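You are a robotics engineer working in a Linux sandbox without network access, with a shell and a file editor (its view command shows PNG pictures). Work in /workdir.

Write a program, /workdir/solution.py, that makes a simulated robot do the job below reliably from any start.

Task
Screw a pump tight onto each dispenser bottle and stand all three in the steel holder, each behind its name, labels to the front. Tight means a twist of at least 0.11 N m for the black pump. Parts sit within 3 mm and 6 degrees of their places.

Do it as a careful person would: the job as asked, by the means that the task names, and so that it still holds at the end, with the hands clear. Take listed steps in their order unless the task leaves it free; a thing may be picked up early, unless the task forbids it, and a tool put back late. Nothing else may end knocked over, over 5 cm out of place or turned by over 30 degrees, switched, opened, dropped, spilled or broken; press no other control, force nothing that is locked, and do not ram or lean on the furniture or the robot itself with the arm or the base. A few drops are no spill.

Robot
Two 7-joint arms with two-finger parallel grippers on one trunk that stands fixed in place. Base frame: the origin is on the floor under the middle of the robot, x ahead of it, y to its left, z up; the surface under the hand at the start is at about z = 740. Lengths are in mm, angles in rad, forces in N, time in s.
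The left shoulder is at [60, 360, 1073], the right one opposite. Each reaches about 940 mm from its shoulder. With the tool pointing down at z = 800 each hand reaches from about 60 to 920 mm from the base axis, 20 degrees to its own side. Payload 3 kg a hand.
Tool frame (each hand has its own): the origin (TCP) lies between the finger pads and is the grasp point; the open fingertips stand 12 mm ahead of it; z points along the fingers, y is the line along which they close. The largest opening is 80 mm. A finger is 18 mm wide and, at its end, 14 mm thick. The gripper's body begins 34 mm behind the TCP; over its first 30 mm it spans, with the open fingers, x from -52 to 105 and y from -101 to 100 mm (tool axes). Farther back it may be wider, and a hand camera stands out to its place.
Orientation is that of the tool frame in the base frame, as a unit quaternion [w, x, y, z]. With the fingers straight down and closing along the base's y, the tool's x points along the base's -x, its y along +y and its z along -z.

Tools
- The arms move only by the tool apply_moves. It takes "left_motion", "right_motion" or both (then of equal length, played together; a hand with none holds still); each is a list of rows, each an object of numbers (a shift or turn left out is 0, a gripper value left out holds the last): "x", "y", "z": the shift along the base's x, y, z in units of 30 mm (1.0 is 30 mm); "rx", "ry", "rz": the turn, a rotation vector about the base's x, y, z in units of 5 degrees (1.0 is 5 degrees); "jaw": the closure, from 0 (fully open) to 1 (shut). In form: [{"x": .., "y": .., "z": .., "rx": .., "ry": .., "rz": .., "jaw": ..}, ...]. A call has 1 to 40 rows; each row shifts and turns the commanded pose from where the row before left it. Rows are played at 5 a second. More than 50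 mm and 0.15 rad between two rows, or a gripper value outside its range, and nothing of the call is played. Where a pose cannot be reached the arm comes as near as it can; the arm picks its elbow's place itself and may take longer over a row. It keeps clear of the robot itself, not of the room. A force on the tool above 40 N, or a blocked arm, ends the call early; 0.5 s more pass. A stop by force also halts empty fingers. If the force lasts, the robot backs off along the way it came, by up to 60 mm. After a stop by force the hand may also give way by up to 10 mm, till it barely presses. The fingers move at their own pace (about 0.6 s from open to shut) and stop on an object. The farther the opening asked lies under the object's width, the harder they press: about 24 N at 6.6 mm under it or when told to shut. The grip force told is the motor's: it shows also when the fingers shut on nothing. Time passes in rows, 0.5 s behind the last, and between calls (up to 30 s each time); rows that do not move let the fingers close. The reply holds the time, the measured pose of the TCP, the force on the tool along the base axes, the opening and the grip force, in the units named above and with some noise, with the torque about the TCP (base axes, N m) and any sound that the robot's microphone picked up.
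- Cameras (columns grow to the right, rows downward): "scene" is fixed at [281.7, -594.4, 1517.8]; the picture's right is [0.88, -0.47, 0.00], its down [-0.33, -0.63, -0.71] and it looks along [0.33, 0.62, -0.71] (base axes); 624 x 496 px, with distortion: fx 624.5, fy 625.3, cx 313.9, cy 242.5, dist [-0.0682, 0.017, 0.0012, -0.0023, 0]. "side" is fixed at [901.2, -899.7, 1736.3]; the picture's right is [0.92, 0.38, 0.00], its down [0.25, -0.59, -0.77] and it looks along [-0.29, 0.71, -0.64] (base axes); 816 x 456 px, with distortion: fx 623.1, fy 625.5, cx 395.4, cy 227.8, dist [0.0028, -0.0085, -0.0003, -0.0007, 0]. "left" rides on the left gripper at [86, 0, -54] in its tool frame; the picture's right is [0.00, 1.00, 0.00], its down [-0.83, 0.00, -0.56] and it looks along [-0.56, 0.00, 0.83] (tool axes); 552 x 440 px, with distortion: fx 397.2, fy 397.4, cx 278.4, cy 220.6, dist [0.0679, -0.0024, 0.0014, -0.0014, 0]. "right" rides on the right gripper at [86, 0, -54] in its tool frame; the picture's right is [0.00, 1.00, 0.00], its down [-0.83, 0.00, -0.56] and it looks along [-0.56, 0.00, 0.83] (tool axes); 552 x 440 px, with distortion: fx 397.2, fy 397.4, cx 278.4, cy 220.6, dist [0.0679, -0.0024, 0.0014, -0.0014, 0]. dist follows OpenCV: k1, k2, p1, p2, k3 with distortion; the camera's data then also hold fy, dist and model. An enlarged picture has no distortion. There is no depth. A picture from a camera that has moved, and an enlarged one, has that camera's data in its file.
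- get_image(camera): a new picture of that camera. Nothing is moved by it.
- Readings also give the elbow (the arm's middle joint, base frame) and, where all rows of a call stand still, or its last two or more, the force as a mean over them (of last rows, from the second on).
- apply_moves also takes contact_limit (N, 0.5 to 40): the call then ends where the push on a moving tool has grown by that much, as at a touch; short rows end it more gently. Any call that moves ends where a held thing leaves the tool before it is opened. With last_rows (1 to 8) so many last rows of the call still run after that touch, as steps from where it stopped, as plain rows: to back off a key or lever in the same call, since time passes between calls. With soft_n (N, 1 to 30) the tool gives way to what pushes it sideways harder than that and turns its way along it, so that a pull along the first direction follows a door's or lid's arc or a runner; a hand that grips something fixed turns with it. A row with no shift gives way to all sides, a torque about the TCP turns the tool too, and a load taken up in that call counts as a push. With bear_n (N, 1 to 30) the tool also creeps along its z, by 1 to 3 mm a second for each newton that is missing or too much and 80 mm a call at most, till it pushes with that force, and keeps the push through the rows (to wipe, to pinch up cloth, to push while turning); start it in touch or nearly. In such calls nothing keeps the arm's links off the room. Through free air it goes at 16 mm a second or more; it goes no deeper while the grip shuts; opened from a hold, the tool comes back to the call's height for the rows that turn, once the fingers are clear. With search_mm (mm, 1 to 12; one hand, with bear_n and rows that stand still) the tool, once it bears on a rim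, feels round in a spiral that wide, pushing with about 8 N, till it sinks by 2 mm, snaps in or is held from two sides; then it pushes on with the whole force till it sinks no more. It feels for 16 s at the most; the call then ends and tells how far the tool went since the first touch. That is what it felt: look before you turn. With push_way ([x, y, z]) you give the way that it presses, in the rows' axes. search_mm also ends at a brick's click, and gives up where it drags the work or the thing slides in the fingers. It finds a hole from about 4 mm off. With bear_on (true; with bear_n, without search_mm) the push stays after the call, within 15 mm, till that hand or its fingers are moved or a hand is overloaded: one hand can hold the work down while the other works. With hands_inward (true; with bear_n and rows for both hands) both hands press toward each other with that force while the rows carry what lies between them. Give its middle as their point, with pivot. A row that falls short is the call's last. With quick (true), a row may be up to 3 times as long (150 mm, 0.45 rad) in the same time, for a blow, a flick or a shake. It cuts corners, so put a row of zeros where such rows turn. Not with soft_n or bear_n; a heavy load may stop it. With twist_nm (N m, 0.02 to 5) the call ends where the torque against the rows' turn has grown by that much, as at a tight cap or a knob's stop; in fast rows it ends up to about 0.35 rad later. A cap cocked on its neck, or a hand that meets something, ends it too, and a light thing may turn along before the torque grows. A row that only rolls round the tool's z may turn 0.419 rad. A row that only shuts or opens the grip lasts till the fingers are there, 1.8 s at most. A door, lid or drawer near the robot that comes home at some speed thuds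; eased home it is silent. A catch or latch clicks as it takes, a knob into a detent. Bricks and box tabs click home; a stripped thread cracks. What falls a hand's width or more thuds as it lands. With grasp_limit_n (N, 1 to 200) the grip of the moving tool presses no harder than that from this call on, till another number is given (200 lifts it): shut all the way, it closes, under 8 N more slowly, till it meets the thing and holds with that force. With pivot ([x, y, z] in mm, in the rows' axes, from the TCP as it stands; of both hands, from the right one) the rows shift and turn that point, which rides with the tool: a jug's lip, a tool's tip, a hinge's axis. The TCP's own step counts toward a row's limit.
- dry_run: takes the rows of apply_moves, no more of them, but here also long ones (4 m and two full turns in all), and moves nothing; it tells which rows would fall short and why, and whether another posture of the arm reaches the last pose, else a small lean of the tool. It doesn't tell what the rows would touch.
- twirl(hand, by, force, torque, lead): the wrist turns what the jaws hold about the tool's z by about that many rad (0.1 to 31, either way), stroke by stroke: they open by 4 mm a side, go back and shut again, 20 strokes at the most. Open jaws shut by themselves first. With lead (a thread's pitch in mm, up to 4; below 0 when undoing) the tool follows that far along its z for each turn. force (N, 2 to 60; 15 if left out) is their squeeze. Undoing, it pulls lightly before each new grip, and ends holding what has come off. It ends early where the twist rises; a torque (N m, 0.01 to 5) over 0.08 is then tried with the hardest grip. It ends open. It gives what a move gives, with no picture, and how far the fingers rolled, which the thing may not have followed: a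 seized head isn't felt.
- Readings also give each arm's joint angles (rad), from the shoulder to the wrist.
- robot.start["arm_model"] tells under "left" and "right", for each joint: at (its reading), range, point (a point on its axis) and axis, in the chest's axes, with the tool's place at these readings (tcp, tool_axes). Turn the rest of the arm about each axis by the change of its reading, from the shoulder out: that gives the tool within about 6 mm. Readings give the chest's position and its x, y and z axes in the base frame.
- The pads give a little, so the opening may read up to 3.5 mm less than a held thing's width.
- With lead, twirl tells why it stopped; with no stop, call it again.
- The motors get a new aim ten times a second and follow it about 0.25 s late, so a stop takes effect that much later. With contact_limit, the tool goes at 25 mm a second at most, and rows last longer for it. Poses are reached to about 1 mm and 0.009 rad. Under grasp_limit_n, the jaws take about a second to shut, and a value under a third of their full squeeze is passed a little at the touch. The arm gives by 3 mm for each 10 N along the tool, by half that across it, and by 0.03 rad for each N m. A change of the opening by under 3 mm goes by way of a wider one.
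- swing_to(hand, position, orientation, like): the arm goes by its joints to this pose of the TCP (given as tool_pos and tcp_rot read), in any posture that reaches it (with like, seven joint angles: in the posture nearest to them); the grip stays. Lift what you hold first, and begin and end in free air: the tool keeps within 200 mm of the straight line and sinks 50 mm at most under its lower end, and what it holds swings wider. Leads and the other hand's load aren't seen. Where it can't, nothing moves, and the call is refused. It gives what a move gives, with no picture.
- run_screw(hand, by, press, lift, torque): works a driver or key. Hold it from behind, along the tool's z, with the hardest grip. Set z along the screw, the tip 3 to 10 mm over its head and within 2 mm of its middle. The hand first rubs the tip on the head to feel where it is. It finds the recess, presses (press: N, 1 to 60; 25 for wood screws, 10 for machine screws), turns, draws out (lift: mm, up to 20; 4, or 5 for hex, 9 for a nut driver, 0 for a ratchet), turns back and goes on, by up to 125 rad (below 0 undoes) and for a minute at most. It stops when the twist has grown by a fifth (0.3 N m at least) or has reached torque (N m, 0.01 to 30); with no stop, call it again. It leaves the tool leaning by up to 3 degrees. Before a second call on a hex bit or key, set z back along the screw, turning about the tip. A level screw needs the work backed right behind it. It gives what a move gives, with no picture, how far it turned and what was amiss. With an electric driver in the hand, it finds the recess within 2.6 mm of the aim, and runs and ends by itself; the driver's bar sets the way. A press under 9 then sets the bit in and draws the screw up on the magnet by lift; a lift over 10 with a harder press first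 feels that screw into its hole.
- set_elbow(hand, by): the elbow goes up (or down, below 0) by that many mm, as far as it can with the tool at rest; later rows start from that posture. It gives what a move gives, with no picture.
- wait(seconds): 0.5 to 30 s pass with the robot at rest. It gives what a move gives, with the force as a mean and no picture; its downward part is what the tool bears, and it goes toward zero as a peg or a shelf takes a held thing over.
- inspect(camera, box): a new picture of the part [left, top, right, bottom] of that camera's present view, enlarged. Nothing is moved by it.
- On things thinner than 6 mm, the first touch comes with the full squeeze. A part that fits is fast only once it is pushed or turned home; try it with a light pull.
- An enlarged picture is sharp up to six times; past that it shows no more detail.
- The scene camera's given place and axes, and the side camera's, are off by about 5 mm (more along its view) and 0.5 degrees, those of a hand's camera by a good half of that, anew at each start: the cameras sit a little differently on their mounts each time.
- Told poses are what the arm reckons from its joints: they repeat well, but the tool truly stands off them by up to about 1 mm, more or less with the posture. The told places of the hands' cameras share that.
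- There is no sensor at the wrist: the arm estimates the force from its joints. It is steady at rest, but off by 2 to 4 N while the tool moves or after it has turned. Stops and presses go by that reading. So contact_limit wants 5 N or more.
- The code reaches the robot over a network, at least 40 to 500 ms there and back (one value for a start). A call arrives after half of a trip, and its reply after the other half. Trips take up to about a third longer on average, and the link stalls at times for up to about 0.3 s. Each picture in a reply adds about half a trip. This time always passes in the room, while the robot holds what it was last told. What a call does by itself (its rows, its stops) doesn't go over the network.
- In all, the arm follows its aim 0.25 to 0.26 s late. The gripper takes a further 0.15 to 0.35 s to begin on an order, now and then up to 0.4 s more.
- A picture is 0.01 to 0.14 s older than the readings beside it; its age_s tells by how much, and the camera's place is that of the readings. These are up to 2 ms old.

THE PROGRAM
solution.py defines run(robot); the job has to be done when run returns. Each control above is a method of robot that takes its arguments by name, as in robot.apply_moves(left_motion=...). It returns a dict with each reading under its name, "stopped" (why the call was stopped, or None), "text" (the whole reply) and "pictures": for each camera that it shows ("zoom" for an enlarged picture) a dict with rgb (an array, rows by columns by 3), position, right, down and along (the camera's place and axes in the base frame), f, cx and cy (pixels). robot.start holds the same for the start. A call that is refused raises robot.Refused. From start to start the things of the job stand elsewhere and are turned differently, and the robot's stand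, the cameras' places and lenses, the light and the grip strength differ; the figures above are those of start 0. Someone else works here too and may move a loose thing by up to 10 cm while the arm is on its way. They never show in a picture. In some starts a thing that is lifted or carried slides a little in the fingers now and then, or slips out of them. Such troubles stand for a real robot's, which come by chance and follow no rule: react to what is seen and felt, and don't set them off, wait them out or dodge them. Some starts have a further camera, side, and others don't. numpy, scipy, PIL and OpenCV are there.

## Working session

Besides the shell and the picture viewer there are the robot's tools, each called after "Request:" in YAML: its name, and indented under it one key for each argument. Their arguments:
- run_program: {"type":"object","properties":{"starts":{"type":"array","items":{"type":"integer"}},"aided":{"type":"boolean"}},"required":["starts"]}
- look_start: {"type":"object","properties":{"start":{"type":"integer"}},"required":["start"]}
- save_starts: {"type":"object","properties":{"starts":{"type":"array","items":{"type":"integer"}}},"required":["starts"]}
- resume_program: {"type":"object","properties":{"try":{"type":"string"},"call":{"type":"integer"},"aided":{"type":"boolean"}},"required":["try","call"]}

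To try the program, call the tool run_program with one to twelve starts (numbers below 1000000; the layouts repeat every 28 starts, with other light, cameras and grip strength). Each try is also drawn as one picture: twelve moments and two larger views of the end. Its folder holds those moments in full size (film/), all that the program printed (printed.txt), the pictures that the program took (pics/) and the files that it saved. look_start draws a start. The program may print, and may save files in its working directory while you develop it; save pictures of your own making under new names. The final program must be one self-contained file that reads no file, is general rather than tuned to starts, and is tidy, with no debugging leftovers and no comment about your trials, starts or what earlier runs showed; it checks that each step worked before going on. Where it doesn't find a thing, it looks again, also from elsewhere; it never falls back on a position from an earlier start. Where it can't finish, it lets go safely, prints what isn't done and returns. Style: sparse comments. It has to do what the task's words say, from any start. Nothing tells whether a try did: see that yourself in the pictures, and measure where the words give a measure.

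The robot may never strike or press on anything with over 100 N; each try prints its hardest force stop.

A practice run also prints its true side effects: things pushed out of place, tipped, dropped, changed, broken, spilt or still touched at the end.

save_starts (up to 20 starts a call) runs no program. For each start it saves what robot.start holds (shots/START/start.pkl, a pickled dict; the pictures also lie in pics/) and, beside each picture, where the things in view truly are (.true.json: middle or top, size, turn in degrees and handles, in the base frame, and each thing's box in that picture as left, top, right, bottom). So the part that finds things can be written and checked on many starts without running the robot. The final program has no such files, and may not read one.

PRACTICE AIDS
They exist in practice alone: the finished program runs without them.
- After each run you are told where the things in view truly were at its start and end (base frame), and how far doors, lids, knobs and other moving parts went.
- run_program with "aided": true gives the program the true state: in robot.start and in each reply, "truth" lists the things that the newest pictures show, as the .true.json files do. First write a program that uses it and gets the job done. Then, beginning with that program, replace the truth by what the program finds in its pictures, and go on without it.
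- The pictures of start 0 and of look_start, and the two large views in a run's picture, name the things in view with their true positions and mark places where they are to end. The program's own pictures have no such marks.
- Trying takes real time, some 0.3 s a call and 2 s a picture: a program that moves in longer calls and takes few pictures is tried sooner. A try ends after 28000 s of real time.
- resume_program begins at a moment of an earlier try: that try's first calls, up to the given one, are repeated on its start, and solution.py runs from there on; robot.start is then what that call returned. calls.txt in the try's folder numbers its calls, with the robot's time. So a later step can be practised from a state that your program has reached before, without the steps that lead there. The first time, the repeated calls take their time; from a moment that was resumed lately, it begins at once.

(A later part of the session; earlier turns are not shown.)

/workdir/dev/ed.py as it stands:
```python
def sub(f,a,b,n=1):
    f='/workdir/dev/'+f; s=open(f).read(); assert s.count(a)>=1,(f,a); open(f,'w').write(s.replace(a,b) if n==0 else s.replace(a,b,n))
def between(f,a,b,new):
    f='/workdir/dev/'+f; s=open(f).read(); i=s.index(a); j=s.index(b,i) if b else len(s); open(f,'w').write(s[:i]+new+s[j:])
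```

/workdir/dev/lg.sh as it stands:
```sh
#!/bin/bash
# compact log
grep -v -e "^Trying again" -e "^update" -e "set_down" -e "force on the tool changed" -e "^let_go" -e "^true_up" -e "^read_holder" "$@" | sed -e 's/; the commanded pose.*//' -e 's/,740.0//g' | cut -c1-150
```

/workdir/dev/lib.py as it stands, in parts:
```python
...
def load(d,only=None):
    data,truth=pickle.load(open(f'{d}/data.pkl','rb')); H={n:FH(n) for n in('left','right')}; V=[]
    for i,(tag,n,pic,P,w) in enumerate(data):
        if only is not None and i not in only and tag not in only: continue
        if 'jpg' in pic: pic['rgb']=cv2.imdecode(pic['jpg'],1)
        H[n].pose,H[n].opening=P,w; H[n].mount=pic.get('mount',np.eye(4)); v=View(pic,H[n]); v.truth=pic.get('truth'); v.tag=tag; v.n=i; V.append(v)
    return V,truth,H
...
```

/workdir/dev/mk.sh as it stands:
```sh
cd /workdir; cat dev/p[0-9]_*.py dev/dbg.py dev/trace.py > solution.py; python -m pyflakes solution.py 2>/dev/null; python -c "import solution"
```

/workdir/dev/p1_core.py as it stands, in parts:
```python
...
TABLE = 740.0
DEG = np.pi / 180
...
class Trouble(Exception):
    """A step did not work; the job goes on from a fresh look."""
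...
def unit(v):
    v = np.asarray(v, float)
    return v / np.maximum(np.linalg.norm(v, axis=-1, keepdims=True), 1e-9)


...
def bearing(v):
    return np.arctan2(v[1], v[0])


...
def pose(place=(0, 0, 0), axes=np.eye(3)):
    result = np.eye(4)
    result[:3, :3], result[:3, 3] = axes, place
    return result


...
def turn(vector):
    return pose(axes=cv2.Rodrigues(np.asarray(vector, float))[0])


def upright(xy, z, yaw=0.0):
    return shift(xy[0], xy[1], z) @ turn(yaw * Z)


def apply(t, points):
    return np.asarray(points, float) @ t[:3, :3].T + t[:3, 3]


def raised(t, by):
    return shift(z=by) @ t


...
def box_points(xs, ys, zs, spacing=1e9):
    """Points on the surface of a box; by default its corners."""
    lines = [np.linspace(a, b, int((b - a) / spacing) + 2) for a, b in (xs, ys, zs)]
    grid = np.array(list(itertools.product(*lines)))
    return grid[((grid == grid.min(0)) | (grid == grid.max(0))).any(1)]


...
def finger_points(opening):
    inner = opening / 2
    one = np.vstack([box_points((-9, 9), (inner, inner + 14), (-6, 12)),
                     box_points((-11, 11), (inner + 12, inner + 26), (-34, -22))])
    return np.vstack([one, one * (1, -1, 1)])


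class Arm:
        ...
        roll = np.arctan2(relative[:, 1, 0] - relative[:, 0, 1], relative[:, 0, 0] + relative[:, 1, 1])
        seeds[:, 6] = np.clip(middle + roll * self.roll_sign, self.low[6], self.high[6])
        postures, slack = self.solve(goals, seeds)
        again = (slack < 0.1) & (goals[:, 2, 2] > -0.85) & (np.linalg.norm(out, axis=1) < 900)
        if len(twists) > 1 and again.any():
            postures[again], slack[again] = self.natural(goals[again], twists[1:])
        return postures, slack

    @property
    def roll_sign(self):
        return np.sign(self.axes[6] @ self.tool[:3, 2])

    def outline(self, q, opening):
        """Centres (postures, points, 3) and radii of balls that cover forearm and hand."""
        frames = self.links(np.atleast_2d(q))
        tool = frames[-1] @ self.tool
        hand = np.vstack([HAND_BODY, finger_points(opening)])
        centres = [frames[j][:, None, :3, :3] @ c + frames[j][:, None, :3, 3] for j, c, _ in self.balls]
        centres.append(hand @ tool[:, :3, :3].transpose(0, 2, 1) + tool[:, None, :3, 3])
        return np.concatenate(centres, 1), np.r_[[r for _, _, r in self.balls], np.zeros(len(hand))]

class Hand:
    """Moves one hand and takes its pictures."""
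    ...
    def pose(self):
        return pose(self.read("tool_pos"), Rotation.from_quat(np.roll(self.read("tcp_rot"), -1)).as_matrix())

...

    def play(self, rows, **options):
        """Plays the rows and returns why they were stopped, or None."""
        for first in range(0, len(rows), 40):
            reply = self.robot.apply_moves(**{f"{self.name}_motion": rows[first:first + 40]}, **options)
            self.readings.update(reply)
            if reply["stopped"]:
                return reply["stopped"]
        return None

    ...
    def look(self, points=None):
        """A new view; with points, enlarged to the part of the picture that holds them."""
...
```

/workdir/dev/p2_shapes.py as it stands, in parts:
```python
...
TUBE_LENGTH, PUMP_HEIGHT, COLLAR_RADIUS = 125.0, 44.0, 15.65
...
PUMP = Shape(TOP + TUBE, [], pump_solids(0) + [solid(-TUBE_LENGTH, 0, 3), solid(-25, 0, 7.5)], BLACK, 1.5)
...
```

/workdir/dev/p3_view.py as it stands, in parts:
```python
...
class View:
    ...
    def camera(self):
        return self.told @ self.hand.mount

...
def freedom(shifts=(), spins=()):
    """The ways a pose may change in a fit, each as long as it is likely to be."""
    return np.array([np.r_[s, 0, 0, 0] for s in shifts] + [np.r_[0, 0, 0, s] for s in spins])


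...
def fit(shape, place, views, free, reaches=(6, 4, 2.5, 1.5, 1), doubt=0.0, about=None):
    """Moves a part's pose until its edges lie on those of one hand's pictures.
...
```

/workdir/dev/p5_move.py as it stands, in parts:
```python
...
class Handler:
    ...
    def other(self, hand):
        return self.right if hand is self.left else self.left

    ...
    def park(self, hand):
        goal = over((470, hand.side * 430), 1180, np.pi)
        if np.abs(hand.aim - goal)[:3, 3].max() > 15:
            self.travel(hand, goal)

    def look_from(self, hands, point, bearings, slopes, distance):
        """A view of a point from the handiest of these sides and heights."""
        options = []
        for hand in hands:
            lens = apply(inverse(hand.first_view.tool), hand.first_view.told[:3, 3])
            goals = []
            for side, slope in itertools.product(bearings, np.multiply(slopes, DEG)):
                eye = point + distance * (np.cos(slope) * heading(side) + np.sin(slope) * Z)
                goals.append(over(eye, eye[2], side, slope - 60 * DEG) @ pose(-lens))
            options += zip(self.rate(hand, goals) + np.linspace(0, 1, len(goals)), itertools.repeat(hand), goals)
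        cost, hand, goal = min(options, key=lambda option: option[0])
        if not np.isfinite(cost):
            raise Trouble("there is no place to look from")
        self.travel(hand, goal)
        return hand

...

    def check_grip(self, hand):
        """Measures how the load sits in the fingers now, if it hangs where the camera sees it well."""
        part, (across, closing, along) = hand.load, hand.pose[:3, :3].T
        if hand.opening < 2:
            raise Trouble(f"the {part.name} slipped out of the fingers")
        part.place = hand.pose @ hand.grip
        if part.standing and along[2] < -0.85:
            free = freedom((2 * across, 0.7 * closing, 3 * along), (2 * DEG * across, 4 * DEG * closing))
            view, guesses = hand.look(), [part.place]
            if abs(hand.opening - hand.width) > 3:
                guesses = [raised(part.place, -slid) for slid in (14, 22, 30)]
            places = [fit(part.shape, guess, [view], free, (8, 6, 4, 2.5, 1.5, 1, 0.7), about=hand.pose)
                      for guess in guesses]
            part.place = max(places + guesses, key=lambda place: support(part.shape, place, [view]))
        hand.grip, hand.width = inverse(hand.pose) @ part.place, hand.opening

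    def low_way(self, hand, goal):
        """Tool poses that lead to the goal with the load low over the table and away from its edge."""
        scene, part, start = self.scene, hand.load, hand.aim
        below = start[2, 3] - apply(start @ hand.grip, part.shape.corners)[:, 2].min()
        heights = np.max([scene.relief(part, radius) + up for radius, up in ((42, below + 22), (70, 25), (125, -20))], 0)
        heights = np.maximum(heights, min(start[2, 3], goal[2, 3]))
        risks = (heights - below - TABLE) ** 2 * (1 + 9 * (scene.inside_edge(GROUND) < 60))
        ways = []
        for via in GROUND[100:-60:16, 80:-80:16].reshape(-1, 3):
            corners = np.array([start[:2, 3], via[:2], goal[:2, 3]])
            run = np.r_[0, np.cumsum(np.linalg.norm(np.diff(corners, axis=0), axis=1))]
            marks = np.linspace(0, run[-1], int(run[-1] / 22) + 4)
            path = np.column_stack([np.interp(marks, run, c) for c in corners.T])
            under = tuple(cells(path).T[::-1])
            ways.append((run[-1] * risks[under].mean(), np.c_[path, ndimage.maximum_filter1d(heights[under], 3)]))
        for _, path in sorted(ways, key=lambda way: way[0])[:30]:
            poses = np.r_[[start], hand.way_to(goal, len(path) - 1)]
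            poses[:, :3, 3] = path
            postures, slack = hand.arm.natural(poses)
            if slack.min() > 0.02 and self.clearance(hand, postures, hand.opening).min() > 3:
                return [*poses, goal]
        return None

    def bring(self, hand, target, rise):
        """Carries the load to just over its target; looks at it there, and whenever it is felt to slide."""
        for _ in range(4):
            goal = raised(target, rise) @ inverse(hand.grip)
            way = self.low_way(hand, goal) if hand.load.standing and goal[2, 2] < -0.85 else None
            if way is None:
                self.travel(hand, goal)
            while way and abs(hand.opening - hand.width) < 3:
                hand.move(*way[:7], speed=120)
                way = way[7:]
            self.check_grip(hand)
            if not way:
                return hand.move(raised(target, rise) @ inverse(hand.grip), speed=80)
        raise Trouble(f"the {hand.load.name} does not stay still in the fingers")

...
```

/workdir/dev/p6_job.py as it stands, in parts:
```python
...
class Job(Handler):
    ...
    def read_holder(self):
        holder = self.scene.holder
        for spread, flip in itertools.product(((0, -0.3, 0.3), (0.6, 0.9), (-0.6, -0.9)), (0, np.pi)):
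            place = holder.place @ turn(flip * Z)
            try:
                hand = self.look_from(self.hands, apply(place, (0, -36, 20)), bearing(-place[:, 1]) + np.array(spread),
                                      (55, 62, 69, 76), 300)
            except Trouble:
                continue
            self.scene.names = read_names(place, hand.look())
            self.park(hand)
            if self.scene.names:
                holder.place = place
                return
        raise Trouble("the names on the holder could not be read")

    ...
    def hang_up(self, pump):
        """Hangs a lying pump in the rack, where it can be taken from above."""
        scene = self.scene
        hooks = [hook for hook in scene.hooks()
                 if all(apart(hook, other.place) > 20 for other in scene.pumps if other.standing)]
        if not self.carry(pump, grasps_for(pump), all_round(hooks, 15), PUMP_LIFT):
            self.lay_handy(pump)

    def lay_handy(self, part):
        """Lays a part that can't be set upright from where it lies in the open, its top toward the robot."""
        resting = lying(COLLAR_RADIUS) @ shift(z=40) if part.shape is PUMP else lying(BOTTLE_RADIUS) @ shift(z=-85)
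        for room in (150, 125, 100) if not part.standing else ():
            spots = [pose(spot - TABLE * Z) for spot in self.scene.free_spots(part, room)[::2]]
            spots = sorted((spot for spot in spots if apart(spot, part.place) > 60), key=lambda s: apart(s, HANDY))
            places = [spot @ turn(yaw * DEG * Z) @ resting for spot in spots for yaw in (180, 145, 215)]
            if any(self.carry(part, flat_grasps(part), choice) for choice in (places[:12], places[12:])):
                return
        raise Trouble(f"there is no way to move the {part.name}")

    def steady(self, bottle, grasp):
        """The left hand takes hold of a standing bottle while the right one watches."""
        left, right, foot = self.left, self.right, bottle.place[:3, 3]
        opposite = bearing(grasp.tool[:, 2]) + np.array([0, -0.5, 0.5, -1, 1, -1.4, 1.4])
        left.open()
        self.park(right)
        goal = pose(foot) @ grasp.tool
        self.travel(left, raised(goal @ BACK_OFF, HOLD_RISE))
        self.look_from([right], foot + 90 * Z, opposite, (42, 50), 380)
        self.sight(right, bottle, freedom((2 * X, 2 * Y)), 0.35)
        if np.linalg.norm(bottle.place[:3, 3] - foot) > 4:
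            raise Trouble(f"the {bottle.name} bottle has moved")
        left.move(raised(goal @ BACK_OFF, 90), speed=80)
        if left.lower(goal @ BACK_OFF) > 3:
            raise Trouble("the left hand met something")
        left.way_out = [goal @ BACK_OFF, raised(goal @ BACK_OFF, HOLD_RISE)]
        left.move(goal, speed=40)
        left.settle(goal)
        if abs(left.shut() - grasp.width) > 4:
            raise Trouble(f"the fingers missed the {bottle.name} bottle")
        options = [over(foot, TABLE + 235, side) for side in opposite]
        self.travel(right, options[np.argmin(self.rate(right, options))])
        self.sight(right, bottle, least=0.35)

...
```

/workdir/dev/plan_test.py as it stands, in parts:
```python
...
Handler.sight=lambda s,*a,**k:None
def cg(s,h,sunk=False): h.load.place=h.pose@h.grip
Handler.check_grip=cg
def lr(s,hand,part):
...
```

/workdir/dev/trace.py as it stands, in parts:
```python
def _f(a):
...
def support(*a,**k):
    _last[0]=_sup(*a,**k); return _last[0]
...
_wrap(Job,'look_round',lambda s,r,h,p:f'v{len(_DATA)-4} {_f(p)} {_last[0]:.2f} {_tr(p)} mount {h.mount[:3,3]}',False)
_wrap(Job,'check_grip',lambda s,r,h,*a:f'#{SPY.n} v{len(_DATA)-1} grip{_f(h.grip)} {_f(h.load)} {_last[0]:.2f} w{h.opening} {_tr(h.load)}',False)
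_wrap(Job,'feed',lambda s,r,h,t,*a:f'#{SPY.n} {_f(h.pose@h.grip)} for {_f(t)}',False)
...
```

Request:
run_program:
  starts: [0,2,4,5,7,13,15,22,26]
  aided: true

```text
start 0: the program ran to its end; ended at 156 s after 83 calls; force stops 0; side effects: none; picture: runs/025_start0/film.png
truly, at the start (base frame, mm): steel bottle holder middle [665.0, 154.0, 762.0], turned 143.0 degrees; shampoo dispenser bottle middle [471.0, 206.0, 816.0], turned -35.0 degrees; conditioner dispenser bottle middle [644.0, 314.0, 816.0], turned -80.0 degrees; shower gel dispenser bottle middle [457.0, 358.0, 816.0], turned -55.0 degrees; black pump middle [588.0, -18.0, 752.0], turned 61.0 degrees; black pump middle [623.0, -246.0, 834.0], turned -130.0 degrees; black pump middle [594.0, -308.0, 834.0], turned -110.0 degrees; white draining rack middle [632.0, -253.0, 807.0], turned -115.0 degrees
truly, at the end (base frame, mm): steel bottle holder middle [665.0, 154.0, 762.0], turned 143.0 degrees; shampoo dispenser bottle middle [471.0, 206.0, 816.0], turned -35.0 degrees; conditioner dispenser bottle middle [644.0, 314.0, 816.0], turned -80.0 degrees; shower gel dispenser bottle middle [457.0, 358.0, 816.0], turned -55.0 degrees; black pump middle [658.0, -207.0, 834.0], turned -18.0 degrees; black pump middle [624.0, -246.0, 834.0], turned -131.0 degrees; black pump middle [594.0, -307.0, 834.0], turned -111.0 degrees

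start 2: the program ran to its end; ended at 224 s after 117 calls; force stops 0; side effects: none; picture: runs/025_start2/film.png
truly, at the start (base frame, mm): steel bottle holder middle [531.0, 8.0, 762.0], turned 59.0 degrees; shampoo dispenser bottle middle [589.0, 230.0, 816.0], turned -60.0 degrees; conditioner dispenser bottle middle [657.0, 317.0, 816.0], turned 78.0 degrees; shower gel dispenser bottle middle [447.0, 323.0, 816.0], turned 149.0 degrees; black pump middle [464.0, -188.0, 834.0], turned -88.0 degrees; black pump middle [456.0, -247.0, 834.0], turned -113.0 degrees; black pump middle [426.0, -382.0, 756.0], turned 174.0 degrees; white draining rack middle [466.0, -252.0, 807.0], turned -98.0 degrees; leaflet middle [834.0, -51.0, 873.0], turned -99.0 degrees
truly, at the end (base frame, mm): steel bottle holder middle [531.0, 8.0, 762.0], turned 59.0 degrees; shampoo dispenser bottle middle [589.0, 230.0, 816.0], turned -60.0 degrees; conditioner dispenser bottle middle [657.0, 317.0, 816.0], turned 78.0 degrees; shower gel dispenser bottle middle [447.0, 323.0, 816.0], turned 149.0 degrees; black pump middle [468.0, -192.0, 834.0], turned -86.0 degrees; black pump middle [461.0, -250.0, 834.0], turned -116.0 degrees; black pump middle [464.0, -308.0, 834.0], turned -165.0 degrees; white draining rack middle [471.0, -254.0, 807.0], turned -95.0 degrees

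start 4: the program ran to its end; ended at 185 s after 78 calls; force stops 0; side effects: none; picture: runs/025_start4/film.png
truly, at the start (base frame, mm): steel bottle holder middle [625.0, 95.0, 762.0], turned 68.0 degrees; shampoo dispenser bottle middle [432.0, 233.0, 816.0], turned -31.0 degrees; conditioner dispenser bottle middle [635.0, 416.0, 816.0], turned 119.0 degrees; shower gel dispenser bottle middle [532.0, 392.0, 816.0], turned 156.0 degrees; black pump middle [568.0, -182.0, 834.0], turned -92.0 degrees; black pump middle [556.0, -241.0, 834.0], turned -117.0 degrees; black pump middle [536.0, -379.0, 752.0], turned 69.0 degrees; white draining rack middle [565.0, -246.0, 807.0], turned -102.0 degrees
truly, at the end (base frame, mm): steel bottle holder middle [625.0, 95.0, 762.0], turned 68.0 degrees; shampoo dispenser bottle middle [432.0, 233.0, 816.0], turned -31.0 degrees; conditioner dispenser bottle middle [635.0, 416.0, 816.0], turned 119.0 degrees; shower gel dispenser bottle middle [532.0, 392.0, 816.0], turned 156.0 degrees; black pump middle [568.0, -182.0, 834.0], turned -92.0 degrees; black pump middle [556.0, -241.0, 834.0], turned -117.0 degrees; black pump middle [562.0, -301.0, 834.0], turned 128.0 degrees; white draining rack middle [566.0, -246.0, 807.0], turned -102.0 degrees

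start 5: the program ran to its end; ended at 256 s after 127 calls; force stops 0; side effects: none; picture: runs/025_start5/film.png
truly, at the start (base frame, mm): steel bottle holder middle [647.0, 27.0, 762.0], turned -115.0 degrees; shampoo dispenser bottle middle [598.0, 211.0, 816.0], turned 74.0 degrees; conditioner dispenser bottle middle [647.0, 302.0, 816.0], turned -116.0 degrees; shower gel dispenser bottle middle [425.0, 355.0, 816.0], turned 75.0 degrees; black pump middle [606.0, -236.0, 834.0], turned -58.0 degrees; black pump middle [628.0, -292.0, 834.0], turned -83.0 degrees; black pump middle [693.0, -390.0, 752.0], turned -12.0 degrees; white draining rack middle [639.0, -290.0, 807.0], turned -68.0 degrees
truly, at the end (base frame, mm): steel bottle holder middle [647.0, 27.0, 762.0], turned -115.0 degrees; shampoo dispenser bottle middle [598.0, 211.0, 816.0], turned 74.0 degrees; conditioner dispenser bottle middle [647.0, 302.0, 816.0], turned -116.0 degrees; shower gel dispenser bottle middle [425.0, 355.0, 816.0], turned 75.0 degrees; black pump middle [604.0, -236.0, 834.0], turned -59.0 degrees; black pump middle [628.0, -294.0, 834.0], turned -77.0 degrees; black pump middle [659.0, -263.0, 752.0], turned 138.0 degrees; white draining rack middle [639.0, -291.0, 807.0], turned -68.0 degrees

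start 7: the program ran to its end; ended at 262 s after 151 calls; force stops 0; side effects: none; picture: runs/025_start7/film.png
truly, at the start (base frame, mm): steel bottle holder middle [464.0, 25.0, 762.0], turned 0.0 degrees; shampoo dispenser bottle middle [492.0, 169.0, 816.0], turned -70.0 degrees; conditioner dispenser bottle middle [616.0, 301.0, 816.0], turned -71.0 degrees; shower gel dispenser bottle middle [388.0, 288.0, 816.0], turned -54.0 degrees; black pump middle [489.0, -206.0, 834.0], turned -89.0 degrees; black pump middle [480.0, -265.0, 834.0], turned -114.0 degrees; black pump middle [484.0, -389.0, 754.0], turned 116.0 degrees; white draining rack middle [490.0, -270.0, 807.0], turned -99.0 degrees; leaflet middle [803.0, 152.0, 873.0], turned -88.0 degrees
truly, at the end (base frame, mm): steel bottle holder middle [464.0, 25.0, 762.0], turned 0.0 degrees; shampoo dispenser bottle middle [492.0, 169.0, 816.0], turned -70.0 degrees; conditioner dispenser bottle middle [616.0, 301.0, 816.0], turned -71.0 degrees; shower gel dispenser bottle middle [388.0, 288.0, 816.0], turned -54.0 degrees; black pump middle [489.0, -206.0, 834.0], turned -89.0 degrees; black pump middle [480.0, -265.0, 834.0], turned -114.0 degrees; black pump middle [477.0, -325.0, 834.0], turned -167.0 degrees; white draining rack middle [490.0, -270.0, 807.0], turned -99.0 degrees

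start 13: the program ran to its end; ended at 164 s after 79 calls; force stops 0; side effects: none; picture: runs/025_start13/film.png
truly, at the start (base frame, mm): steel bottle holder middle [562.0, 39.0, 762.0], turned 89.0 degrees; shampoo dispenser bottle middle [460.0, 239.0, 816.0], turned 141.0 degrees; conditioner dispenser bottle middle [678.0, 350.0, 816.0], turned -126.0 degrees; shower gel dispenser bottle middle [427.0, 413.0, 816.0], turned -174.0 degrees; black pump middle [527.0, -205.0, 834.0], turned -68.0 degrees; black pump middle [540.0, -264.0, 834.0], turned -93.0 degrees; black pump middle [578.0, -412.0, 752.0], turned 74.0 degrees; white draining rack middle [551.0, -264.0, 807.0], turned -78.0 degrees; leaflet middle [787.0, 60.0, 873.0], turned -91.0 degrees
truly, at the end (base frame, mm): steel bottle holder middle [562.0, 39.0, 762.0], turned 89.0 degrees; shampoo dispenser bottle middle [460.0, 239.0, 816.0], turned 141.0 degrees; conditioner dispenser bottle middle [678.0, 350.0, 816.0], turned -126.0 degrees; shower gel dispenser bottle middle [427.0, 413.0, 816.0], turned -174.0 degrees; black pump middle [527.0, -205.0, 834.0], turned -68.0 degrees; black pump middle [540.0, -264.0, 834.0], turned -93.0 degrees; black pump middle [577.0, -324.0, 834.0], turned 107.0 degrees; white draining rack middle [551.0, -264.0, 807.0], turned -78.0 degrees

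start 15: the program ran to its end; ended at 214 s after 121 calls; force stops 0; side effects: none; picture: runs/025_start15/film.png
truly, at the start (base frame, mm): steel bottle holder middle [521.0, 20.0, 762.0], turned 152.0 degrees; shampoo dispenser bottle middle [484.0, 258.0, 816.0], turned 52.0 degrees; conditioner dispenser bottle middle [551.0, 436.0, 816.0], turned 178.0 degrees; shower gel dispenser bottle middle [475.0, 428.0, 816.0], turned -85.0 degrees; black pump middle [331.0, -151.0, 834.0], turned -56.0 degrees; black pump middle [356.0, -206.0, 834.0], turned -81.0 degrees; black pump middle [408.0, -348.0, 752.0], turned 109.0 degrees; white draining rack middle [367.0, -204.0, 807.0], turned -66.0 degrees; leaflet middle [811.0, 113.0, 873.0], turned -89.0 degrees
truly, at the end (base frame, mm): steel bottle holder middle [521.0, 20.0, 762.0], turned 152.0 degrees; shampoo dispenser bottle middle [484.0, 258.0, 816.0], turned 52.0 degrees; conditioner dispenser bottle middle [551.0, 436.0, 816.0], turned 178.0 degrees; shower gel dispenser bottle middle [475.0, 428.0, 816.0], turned -85.0 degrees; black pump middle [331.0, -151.0, 834.0], turned -56.0 degrees; black pump middle [356.0, -206.0, 834.0], turned -81.0 degrees; black pump middle [384.0, -257.0, 834.0], turned -136.0 degrees

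start 22: the program ran to its end; ended at 237 s after 122 calls; force stops 0; side effects: none; picture: runs/025_start22/film.png
truly, at the start (base frame, mm): steel bottle holder middle [693.0, -40.0, 762.0], turned 11.0 degrees; shampoo dispenser bottle middle [690.0, 238.0, 816.0], turned 179.0 degrees; conditioner dispenser bottle middle [789.0, 411.0, 816.0], turned -155.0 degrees; shower gel dispenser bottle middle [495.0, 346.0, 816.0], turned 61.0 degrees; black pump middle [589.0, -178.0, 834.0], turned -55.0 degrees; black pump middle [615.0, -232.0, 834.0], turned -80.0 degrees; black pump middle [697.0, -338.0, 752.0], turned -58.0 degrees; white draining rack middle [625.0, -231.0, 807.0], turned -65.0 degrees
truly, at the end (base frame, mm): steel bottle holder middle [693.0, -40.0, 762.0], turned 11.0 degrees; shampoo dispenser bottle middle [690.0, 238.0, 816.0], turned 179.0 degrees; conditioner dispenser bottle middle [789.0, 411.0, 816.0], turned -155.0 degrees; shower gel dispenser bottle middle [495.0, 346.0, 816.0], turned 61.0 degrees; black pump middle [590.0, -178.0, 834.0], turned -55.0 degrees; black pump middle [615.0, -233.0, 834.0], turned -80.0 degrees; black pump middle [665.0, -288.0, 834.0], turned 91.0 degrees

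start 26: the program ran to its end; ended at 343 s after 160 calls; force stops 0; side effects: none; picture: runs/025_start26/film.png
truly, at the start (base frame, mm): steel bottle holder middle [576.0, 217.0, 762.0], turned 176.0 degrees; shampoo dispenser bottle middle [431.0, 313.0, 816.0], turned -100.0 degrees; conditioner dispenser bottle middle [643.0, 466.0, 816.0], turned -158.0 degrees; shower gel dispenser bottle middle [448.0, 439.0, 816.0], turned 42.0 degrees; black pump middle [470.0, 111.0, 753.0], turned 79.0 degrees; black pump middle [500.0, -13.0, 834.0], turned -91.0 degrees; black pump middle [516.0, -80.0, 834.0], turned -71.0 degrees; white draining rack middle [511.0, -13.0, 807.0], turned -76.0 degrees; leaflet middle [848.0, 112.0, 873.0], turned -89.0 degrees
truly, at the end (base frame, mm): steel bottle holder middle [576.0, 217.0, 762.0], turned 176.0 degrees; shampoo dispenser bottle middle [431.0, 313.0, 816.0], turned -100.0 degrees; conditioner dispenser bottle middle [643.0, 466.0, 816.0], turned -158.0 degrees; shower gel dispenser bottle middle [448.0, 439.0, 816.0], turned 42.0 degrees; black pump middle [499.0, 40.0, 834.0], turned 20.0 degrees; black pump middle [499.0, -13.0, 834.0], turned -91.0 degrees; black pump middle [516.0, -80.0, 834.0], turned -71.0 degrees
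```

```bash
cd /workdir; cat /tmp/a.txt /tmp/b.txt | sort -n | tail -n +7 | sed 's/([^)]*)//g; s/  */ /g' | cut -c1-200; for s in 0 2 4 5 7 13 15 22 26; do echo "== $s"; bash dev/lg.sh -a runs/025_start$s/log.txt | grep -av -e look_round -e '^  File' -e '^    [a-km-z_ ~^]' -e Traceback -e "plan=> None" -e lay_handy| cut -c1-130; done
```

```text
6 DONE 104s 426 shaL shaL v shoL shoL v conL conL v
7 DONE 89s 507 shaL ^67 shaL v shoL12 shoL v pum- pumR110 LAID pumR90 conL conL v
8 DONE 77s 471 shaL shaL v conL conL v pumR75 shoL shoL v
9 DONE 72s 456 conL conL v shaL12 shaL v pumR65 shoL12 shoR v
10 DONE 45s 410 shaR v conL conL v shoL24 shoL v
11 DONE 46s 459 shaL v shoL24 ^52 shoL v pumR55 conL conL v
12 DONE 247s 456 shaL v conL conL v pumR75 shoL shoL v
13 DONE 274s 483 shaL shaR v conL conL v pumR75 shoL shoL v
14 DONE 91s 469 shaL ^67 shaL v shoL shoL v pumR75 conL conL v
15 FAIL 173s 363 shaL shaL v shoL ^56 shoL v pum- ! there is no way to move the pump. pum- ! there is no way to move the pump. pum- ! there is no way to move the pump. pum- ! there is no way to move t
16 DONE 130s 482 shaL shaL v conL conL v pumR65 shoL shoL v
17 DONE 81s 409 shaL24 shoL shoL v conL conL v
18 DONE 128s 473 shaL ^67 shaL v conL conL v pumR65 shoL12 ^52 shoL v
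19 DONE 95s 475 shaL ^67 shaR v conL ^67 conR v pumR90 shoL ^92 shoR v
20 DONE 83s 435 shaL ^67 shaL v shoL shoL v conL conL v
21 DONE 108s 515 shaL ^83 shaL v shoL ^67 shoL v pum- pumR90 LAID pumR75 conL ^67 conL v
== 0
hang_up #37 v18 pump(634.3,-32.0,752.9 ax-28.6 roll-13)
 plan=> [R,G(z11 yaw0 lean75),(664.3,-198.9,875.0 -40.2)] 
 sight=> v18 pump(627.4,-27.1,752.9 ax-28.8 roll-19) 0.82 TRUE[588, -18, 752] 61 t90 
 check_grip=> #52 v18 grip(-9.8,0.1,6.2 -53.7 t74.9) pump(663.8,-198.7,1020.3 -21.1 t0.3) 0.82 w30.6 TRUE[657, -207, 981] -20 t1 
    landed #60 5.2 at [ 662.1 -196.7  887.3] TRUE[658, -207, 838] -19 t0
 feed=> #60 (664.6,-199.0,876.2 -20.8) for (664.3,-198.9,875.0 -20.8) 
SystemError: done
== 2
hang_up #37 v18 pump(419.6,-342.0,756.9 ax84.7 roll105)
  plan=> [R,G(z-61 yaw180 lean-110),(613.9,-377.1,755.6 ax145.0 roll-0)] 
  sight=> v18 pump(419.8,-335.4,756.9 ax85.2 roll100) 0.72 TRUE[426, -382, 756] 174 t90 
  check_grip=> #48 v18 grip(-56.6,0.0,24.0 -93.4 t70.0) pump(613.4,-377.4,805.4 ax145.3 roll100) 0.72 w4.6 TRUE[656, -396, 803] -1
  feed=> #51 (613.4,-378.4,751.9 ax145.4 roll100) for (613.9,-377.1,755.6 ax145.0 roll100) 
hang_up #74 v27 pump(618.3,-381.1,755.7 ax145.0 roll-27)
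 plan=> [R,G(z10 yaw0 lean90),(466.0,-318.4,875.0 174.6)] 
 sight=> v27 pump(617.2,-381.0,755.7 ax145.3 roll-21) 0.90 TRUE[656, -396, 752] -125 t90 
 check_grip=> #86 v27 grip(-10.0,0.0,3.7 ax-0.2 roll159) pump(466.3,-318.9,1020.1 -164.8) 0.90 w30.4 TRUE[463, -309, 980] -165 t0 
    landed #94 5.2 at [ 470.5 -318.6  885.1] TRUE[464, -308, 835] -165 t0
 feed=> #94 (466.8,-318.2,875.1 -164.6) for (466.0,-318.4,875.0 -164.5) 
SystemError: done
== 4
hang_up #37 v18 pump(579.2,-383.1,756.3 ax-20.0 roll-19)
 plan=> [R,G(z11 yaw0 lean65),(553.7,-309.9,875.0 107.9)] 
 sight=> v18 pump(579.0,-383.6,756.3 ax-20.3 roll-21) 0.88 TRUE[536, -379, 752] 69 t90 
 check_grip=> #48 v18 grip(-8.8,-0.1,7.6 -41.6 t64.9) pump(553.5,-309.6,1019.3 128.5 t0.5) 0.88 w30.8 TRUE[562, -301, 978] 128 t1 
    landed #56 6.1 at [ 554.8 -312.9  887.8] TRUE[563, -301, 835] 128 t0
 feed=> #56 (553.8,-309.9,876.6 128.6) for (553.7,-309.9,875.0 128.8) 
SystemError: done
== 5
hang_up #37 v18 pump(701.3,-431.0,754.7 ax-101.5 roll-3)
 plan=> [R,G(z11 yaw0 lean65),(669.1,-350.6,875.0 66.8)] 
 sight=> v18 pump(695.1,-431.4,754.7 ax-101.7 roll-0) 0.75 TRUE[693, -390, 752] -12 t90 
 check_grip=> #52 v18 grip(-9.3,-0.3,7.2 -0.1 t65.2) pump(668.7,-349.7,1020.4 66.7 t0.4) 0.75 w30.7 TRUE[684, -340, 981] 90 t9 
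    landed #57 4.6 at [ 667.8 -353.2 1010. ] TRUE[684, -341, 959] 90 t9
 feed=> #63 (672.8,-350.6,906.3 66.7) for (669.1,-350.6,875.0 66.8) 
hang_up #85 v27 pump(693.0,-240.9,756.2 ax45.8 roll-160)
!! #85 v27 sup 0.26 there is no way to move the pump
hang_up #105 v35 pump(694.1,-240.3,754.0 ax45.7 roll-161)
!! #105 v35 sup 0.46 there is no way to move the pump
hang_up #125 v43 pump(693.5,-241.0,755.8 ax47.5 roll-161)
!! #125 v43 sup 0.60 there is no way to move the pump
Not done: the conditioner bottle has no tight pump and is not in the holder.
Not done: the shower gel bottle has no tight pump and is not in the holder.
Not done: the shampoo bottle has no tight pump and is not in the holder.
== 7
hang_up #37 v18 pump(441.2,-387.4,756.6 ax157.0 roll3)
  plan=> [R,G(z-86 yaw180 lean-110),(640.6,-377.1,755.6 ax145.0 roll-0)] 
!! #41 v19 sup 0.35 the pump is not where it was
hang_up #64 v27 pump(443.8,-384.4,755.5 ax157.0 roll-4)
  plan=> [R,G(z-86 yaw180 lean-110),(640.6,-377.1,755.6 ax145.0 roll-0)] 
  sight=> v27 pump(440.1,-383.1,755.5 ax157.1 roll-1) 0.83 TRUE[484, -389, 754] 116 t88 
  check_grip=> #79 v27 grip(-80.5,-0.3,32.0 3.7 t70.3) pump(640.9,-376.8,805.8 ax145.0 roll-1) 0.83 w4.2 TRUE[684, -393, 805] 149 
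  feed=> #82 (640.6,-376.5,752.5 ax145.1 roll-1) for (640.6,-377.1,755.6 ax145.0 roll-1) 
hang_up #105 v36 pump(648.5,-373.7,756.7 ax145.1 roll-28)
 plan=> [R,G(z10 yaw180 lean-90),(480.0,-335.0,875.0 171.1)] 
 sight=> v36 pump(646.8,-373.3,756.7 ax145.5 roll-21) 0.92 TRUE[687, -387, 752] -125 t90 
 check_grip=> #120 v36 grip(10.1,-0.8,3.3 ax179.6 roll159) pump(479.6,-334.8,1020.0 -168.4) 0.92 w30.4 TRUE[476, -325, 979] -167 t
    landed #128 4.2 at [ 483.2 -336.2  885.6] TRUE[477, -324, 835] -167 t0
 feed=> #128 (480.0,-334.9,875.5 -168.4) for (480.0,-335.0,875.0 -168.3) 
SystemError: done
== 13
hang_up #37 v18 pump(621.7,-412.9,756.4 ax-15.7 roll-19)
 plan=> [R,G(z11 yaw0 lean75),(566.8,-327.5,875.0 87.4)] 
 sight=> v18 pump(620.5,-413.4,756.4 ax-15.8 roll-22) 0.91 TRUE[578, -412, 752] 74 t90 
 check_grip=> #49 v18 grip(-10.0,0.1,5.3 -56.7 t74.9) pump(567.2,-326.6,1020.2 108.7 t0.4) 0.91 w30.8 TRUE[577, -323, 979] 107 t0 
    landed #57 4.7 at [ 566.8 -330.6  886.9] TRUE[577, -324, 835] 107 t0
 feed=> #57 (567.1,-328.1,875.9 108.6 t0.3) for (566.8,-327.5,875.0 108.9) 
SystemError: done
== 15
hang_up #37 v18 pump(439.7,-326.1,757.6 ax20.0 roll-22)
  plan=> [R,G(z-87 yaw0 lean125),(560.6,-211.5,755.6 ax145.0 roll-0)] 
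  sight=> v18 pump(441.9,-324.6,757.6 ax19.9 roll-21) 0.88 TRUE[408, -348, 752] 109 t90 
  check_grip=> #52 v18 grip(69.5,0.4,52.3 -146.4 t55.0) pump(560.6,-210.8,806.7 ax144.9 roll-21) 0.88 w4.4 TRUE[599, -226, 801] -1
  feed=> #56 (561.3,-211.4,754.1 ax144.9 roll-21) for (560.6,-211.5,755.6 ax145.0 roll-21) 
hang_up #79 v27 pump(557.7,-212.5,755.7 ax144.5 roll-22)
 plan=> [R,G(z10 yaw0 lean90),(391.0,-264.9,875.0 -156.1)] 
 sight=> v27 pump(559.2,-211.7,755.7 ax144.7 roll-21) 0.90 TRUE[598, -226, 752] -125 t90 
 check_grip=> #90 v27 grip(-10.0,0.2,4.2 ax-0.1 roll159) pump(390.7,-264.4,1019.8 -135.3) 0.90 w30.4 TRUE[383, -257, 979] -136 t0 
    landed #98 4.6 at [ 395.7 -263.2  885.5] TRUE[384, -257, 835] -136 t0
 feed=> #98 (391.8,-264.7,875.5 -135.2) for (391.0,-264.9,875.0 -135.2) 
SystemError: done
== 22
hang_up #37 v18 pump(672.1,-367.1,753.6 ax-147.8 roll-24)
  plan=> [R,G(z-86 yaw0 lean110),(533.9,147.1,755.6 ax145.0 roll-0)] 
  sight=> v18 pump(667.6,-369.7,753.6 ax-147.5 roll-33) 0.92 TRUE[697, -338, 752] -58 t90 
  check_grip=> #52 v18 grip(80.4,0.8,32.5 -117.9 t70.0) pump(534.2,147.6,806.4 ax145.0 roll-33) 0.92 w4.2 TRUE[573, 132, 804] -126
  feed=> #55 (533.7,147.3,753.3 ax145.1 roll-33) for (533.9,147.1,755.6 ax145.0 roll-33) 
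hang_up #78 v27 pump(535.5,146.3,756.4 ax145.2 roll-21)
 plan=> [R,G(z11 yaw180 lean-75),(652.6,-289.1,875.0 70.0)] 
 sight=> v27 pump(534.4,146.6,756.4 ax145.4 roll-22) 0.81 TRUE[573, 132, 752] -125 t90 
 check_grip=> #92 v27 grip(9.8,0.1,6.1 123.1 t75.3) pump(652.7,-288.2,1020.1 91.7) 0.81 w30.6 TRUE[664, -287, 980] 90 t1 
    landed #100 4.9 at [ 651.9 -292.3  886.8] TRUE[664, -288, 835] 90 t1
 feed=> #100 (652.9,-289.1,875.8 91.7) for (652.6,-289.1,875.0 91.5) 
SystemError: done
== 26
hang_up #37 v18 pump(509.8,111.3,757.3 ax-10.9 roll112)
  plan=> [R,G(z-86 yaw180 lean-110),(480.6,-266.7,755.6 ax145.0 roll-0)] 
  sight=> v18 pump(511.2,113.6,757.3 ax-11.2 roll103) 0.71 TRUE[470, 111, 753] 79 t90 
  check_grip=> #52 v18 grip(-79.8,-0.3,32.7 -94.2 t70.0) pump(480.5,-266.3,806.1 ax145.1 roll103) 0.71 w4.4 TRUE[521, -281, 776] -
    landed #56 4.7 at [ 551.2 -316.1  760. ] TRUE[519, -280, 749] -152 t84
  feed=> #56 (480.4,-267.0,756.7 ax145.3 roll103) for (480.6,-266.7,755.6 ax145.0 roll103) 
hang_up #79 v27 pump(480.7,-263.0,757.5 ax144.7 roll-29)
 plan=> [R,G(z10 yaw0 lean90),(495.1,49.7,875.0 14.2)] 
 sight=> v27 pump(479.0,-261.5,757.5 ax145.0 roll-22) 0.87 TRUE[519, -277, 752] -125 t90 
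hang_up #114 v36 pump(481.0,-263.2,756.8 ax144.9 roll-26)
 plan=> [R,G(z10 yaw0 lean90),(495.2,49.8,875.0 -0.9)] 
 sight=> v36 pump(479.6,-261.7,756.8 ax145.0 roll-21) 0.86 TRUE[519, -277, 752] -126 t90 
 check_grip=> #129 v36 grip(-9.5,0.2,3.2 ax-0.1 roll159) pump(494.7,50.1,1019.9 20.5) 0.86 w30.7 TRUE[499, 40, 979] 20 t0 
    landed #137 4.1 at [492.2  49.8 885.3] TRUE[499, 40, 835] 20 t0
 feed=> #137 (495.4,49.6,875.8 20.5) for (495.2,49.8,875.0 20.3) 
SystemError: done
```

```bash
cd /workdir/dev; cat /tmp/a.txt /tmp/b.txt | sort -n | tail -n 6 | sed 's/([^)]*)//g; s/  */ /g' | cut -c1-200; python - <<'E'
from ed import *
between('p5_move.py','    def check_grip','    def low_way','''    def check_grip(self, hand):
        """Measures how the load sits in the fingers now, where that matters."""
        part, (across, closing, along) = hand.load, hand.pose[:3, :3].T
        if hand.opening < 2:
            raise Trouble(f"the {part.name} slipped out of the fingers")
        view, part.place = None, hand.pose @ hand.grip
        if part.standing and along[2] < -0.85:
            view = hand.look()
            guesses = [raised(part.place, -slid) for slid in ((0,) if hand.keeps_hold else (14, 22, 30))]
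        elif part.standing and part.shape is PUMP:
            # Held from the side, a pump hides its tube from that hand's camera.
            eye = self.look_from([self.other(hand)], apply(part.place, -50 * Z),
                                 bearing(along) + np.array([70, -70, 55, -55, 85, -85, 40, -40, 25, -25]) * DEG,
                                 (32, 42, 52), (380, 480))
            view = eye.look(apply(part.place, box_points((-50, 50), (-50, 50), (-TUBE_LENGTH, PUMP_HEIGHT))))
            view.blank(hand.pose, np.split(finger_points(hand.opening), 2))
            self.park(eye)
            guesses = [hand.pose @ turn(swung * DEG * Y) @ hand.grip for swung in range(-24, 25, 3)]
        if view:
            free = freedom((2 * across, closing, 3 * along), (2 * DEG * unit(np.cross(closing, Z)), 4 * DEG * closing))
            places = [fit(part.shape, guess, [view], free, (8, 6, 4, 2.5, 1.5, 1, 0.7), about=hand.pose)
                      for guess in guesses]
            part.place = max(places + guesses, key=lambda place: support(part.shape, place, [view]))
        hand.grip, hand.width = inverse(hand.pose) @ part.place, hand.opening

''')
sub('p5_move.py','while way and abs(hand.opening - hand.width) < 3:','while way and hand.keeps_hold:')
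sub('p1_core.py','''    def play(self''','''    @property
    def keeps_hold(self):
        return abs(self.opening - self.width) < 3

    def play(self''')
sub('p5_move.py','def look_from(self, hands, point, bearings, slopes, distance):','def look_from(self, hands, point, bearings, slopes, distances):')
sub('p5_move.py','for side, slope in itertools.product(bearings, np.multiply(slopes, DEG)):','for side, slope, distance in itertools.product(bearings, np.multiply(slopes, DEG), distances):')
sub('p5_move.py','"""A view of a point from the handiest of these sides and heights."""','"""Turns a camera on a point from the handiest of these sides, and returns its hand."""')
sub('p6_job.py','(55, 62, 69, 76), 300)','(55, 62, 69, 76), (300, 240))')
sub('p6_job.py','(42, 50), 380)','(42, 50), (380,))')
sub('p6_job.py','hooks = [hook for hook in','hooks = [raised(hook, 8) for hook in')
sub('p6_job.py','spots = [pose(spot - TABLE * Z) for','spots = [upright(spot, 3) for')
sub('plan_test.py','def cg(s,h,sunk=False): h.load.place=h.pose@h.grip\nHandler.check_grip=cg','''class NV:
    def blank(s,*a): pass
    def __bool__(s): return False
Hand.look=lambda s,p=None:NV()''')
sub('trace.py',"{_f(h.load)} {_last[0]:.2f} w{h.opening}","{_f(h.load)} w{h.opening}")
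sub('lg.sh','cut -c1-150','cut -c1-170')
E
bash mk.sh
```

```text
17 DONE 81s 409 shaL24 shoL shoL v conL conL v
18 DONE 128s 473 shaL ^67 shaL v conL conL v pumR65 shoL12 ^52 shoL v
19 DONE 95s 475 shaL ^67 shaR v conL ^67 conR v pumR90 shoL ^92 shoR v
20 DONE 83s 435 shaL ^67 shaL v shoL shoL v conL conL v
21 DONE 108s 515 shaL ^83 shaL v shoL ^67 shoL v pum- pumR90 LAID pumR75 conL ^67 conL v
22 DONE 100s 493 shaL shaR v shoL shoL v pum- pumR90 LAID pumL75 conL conR v
```

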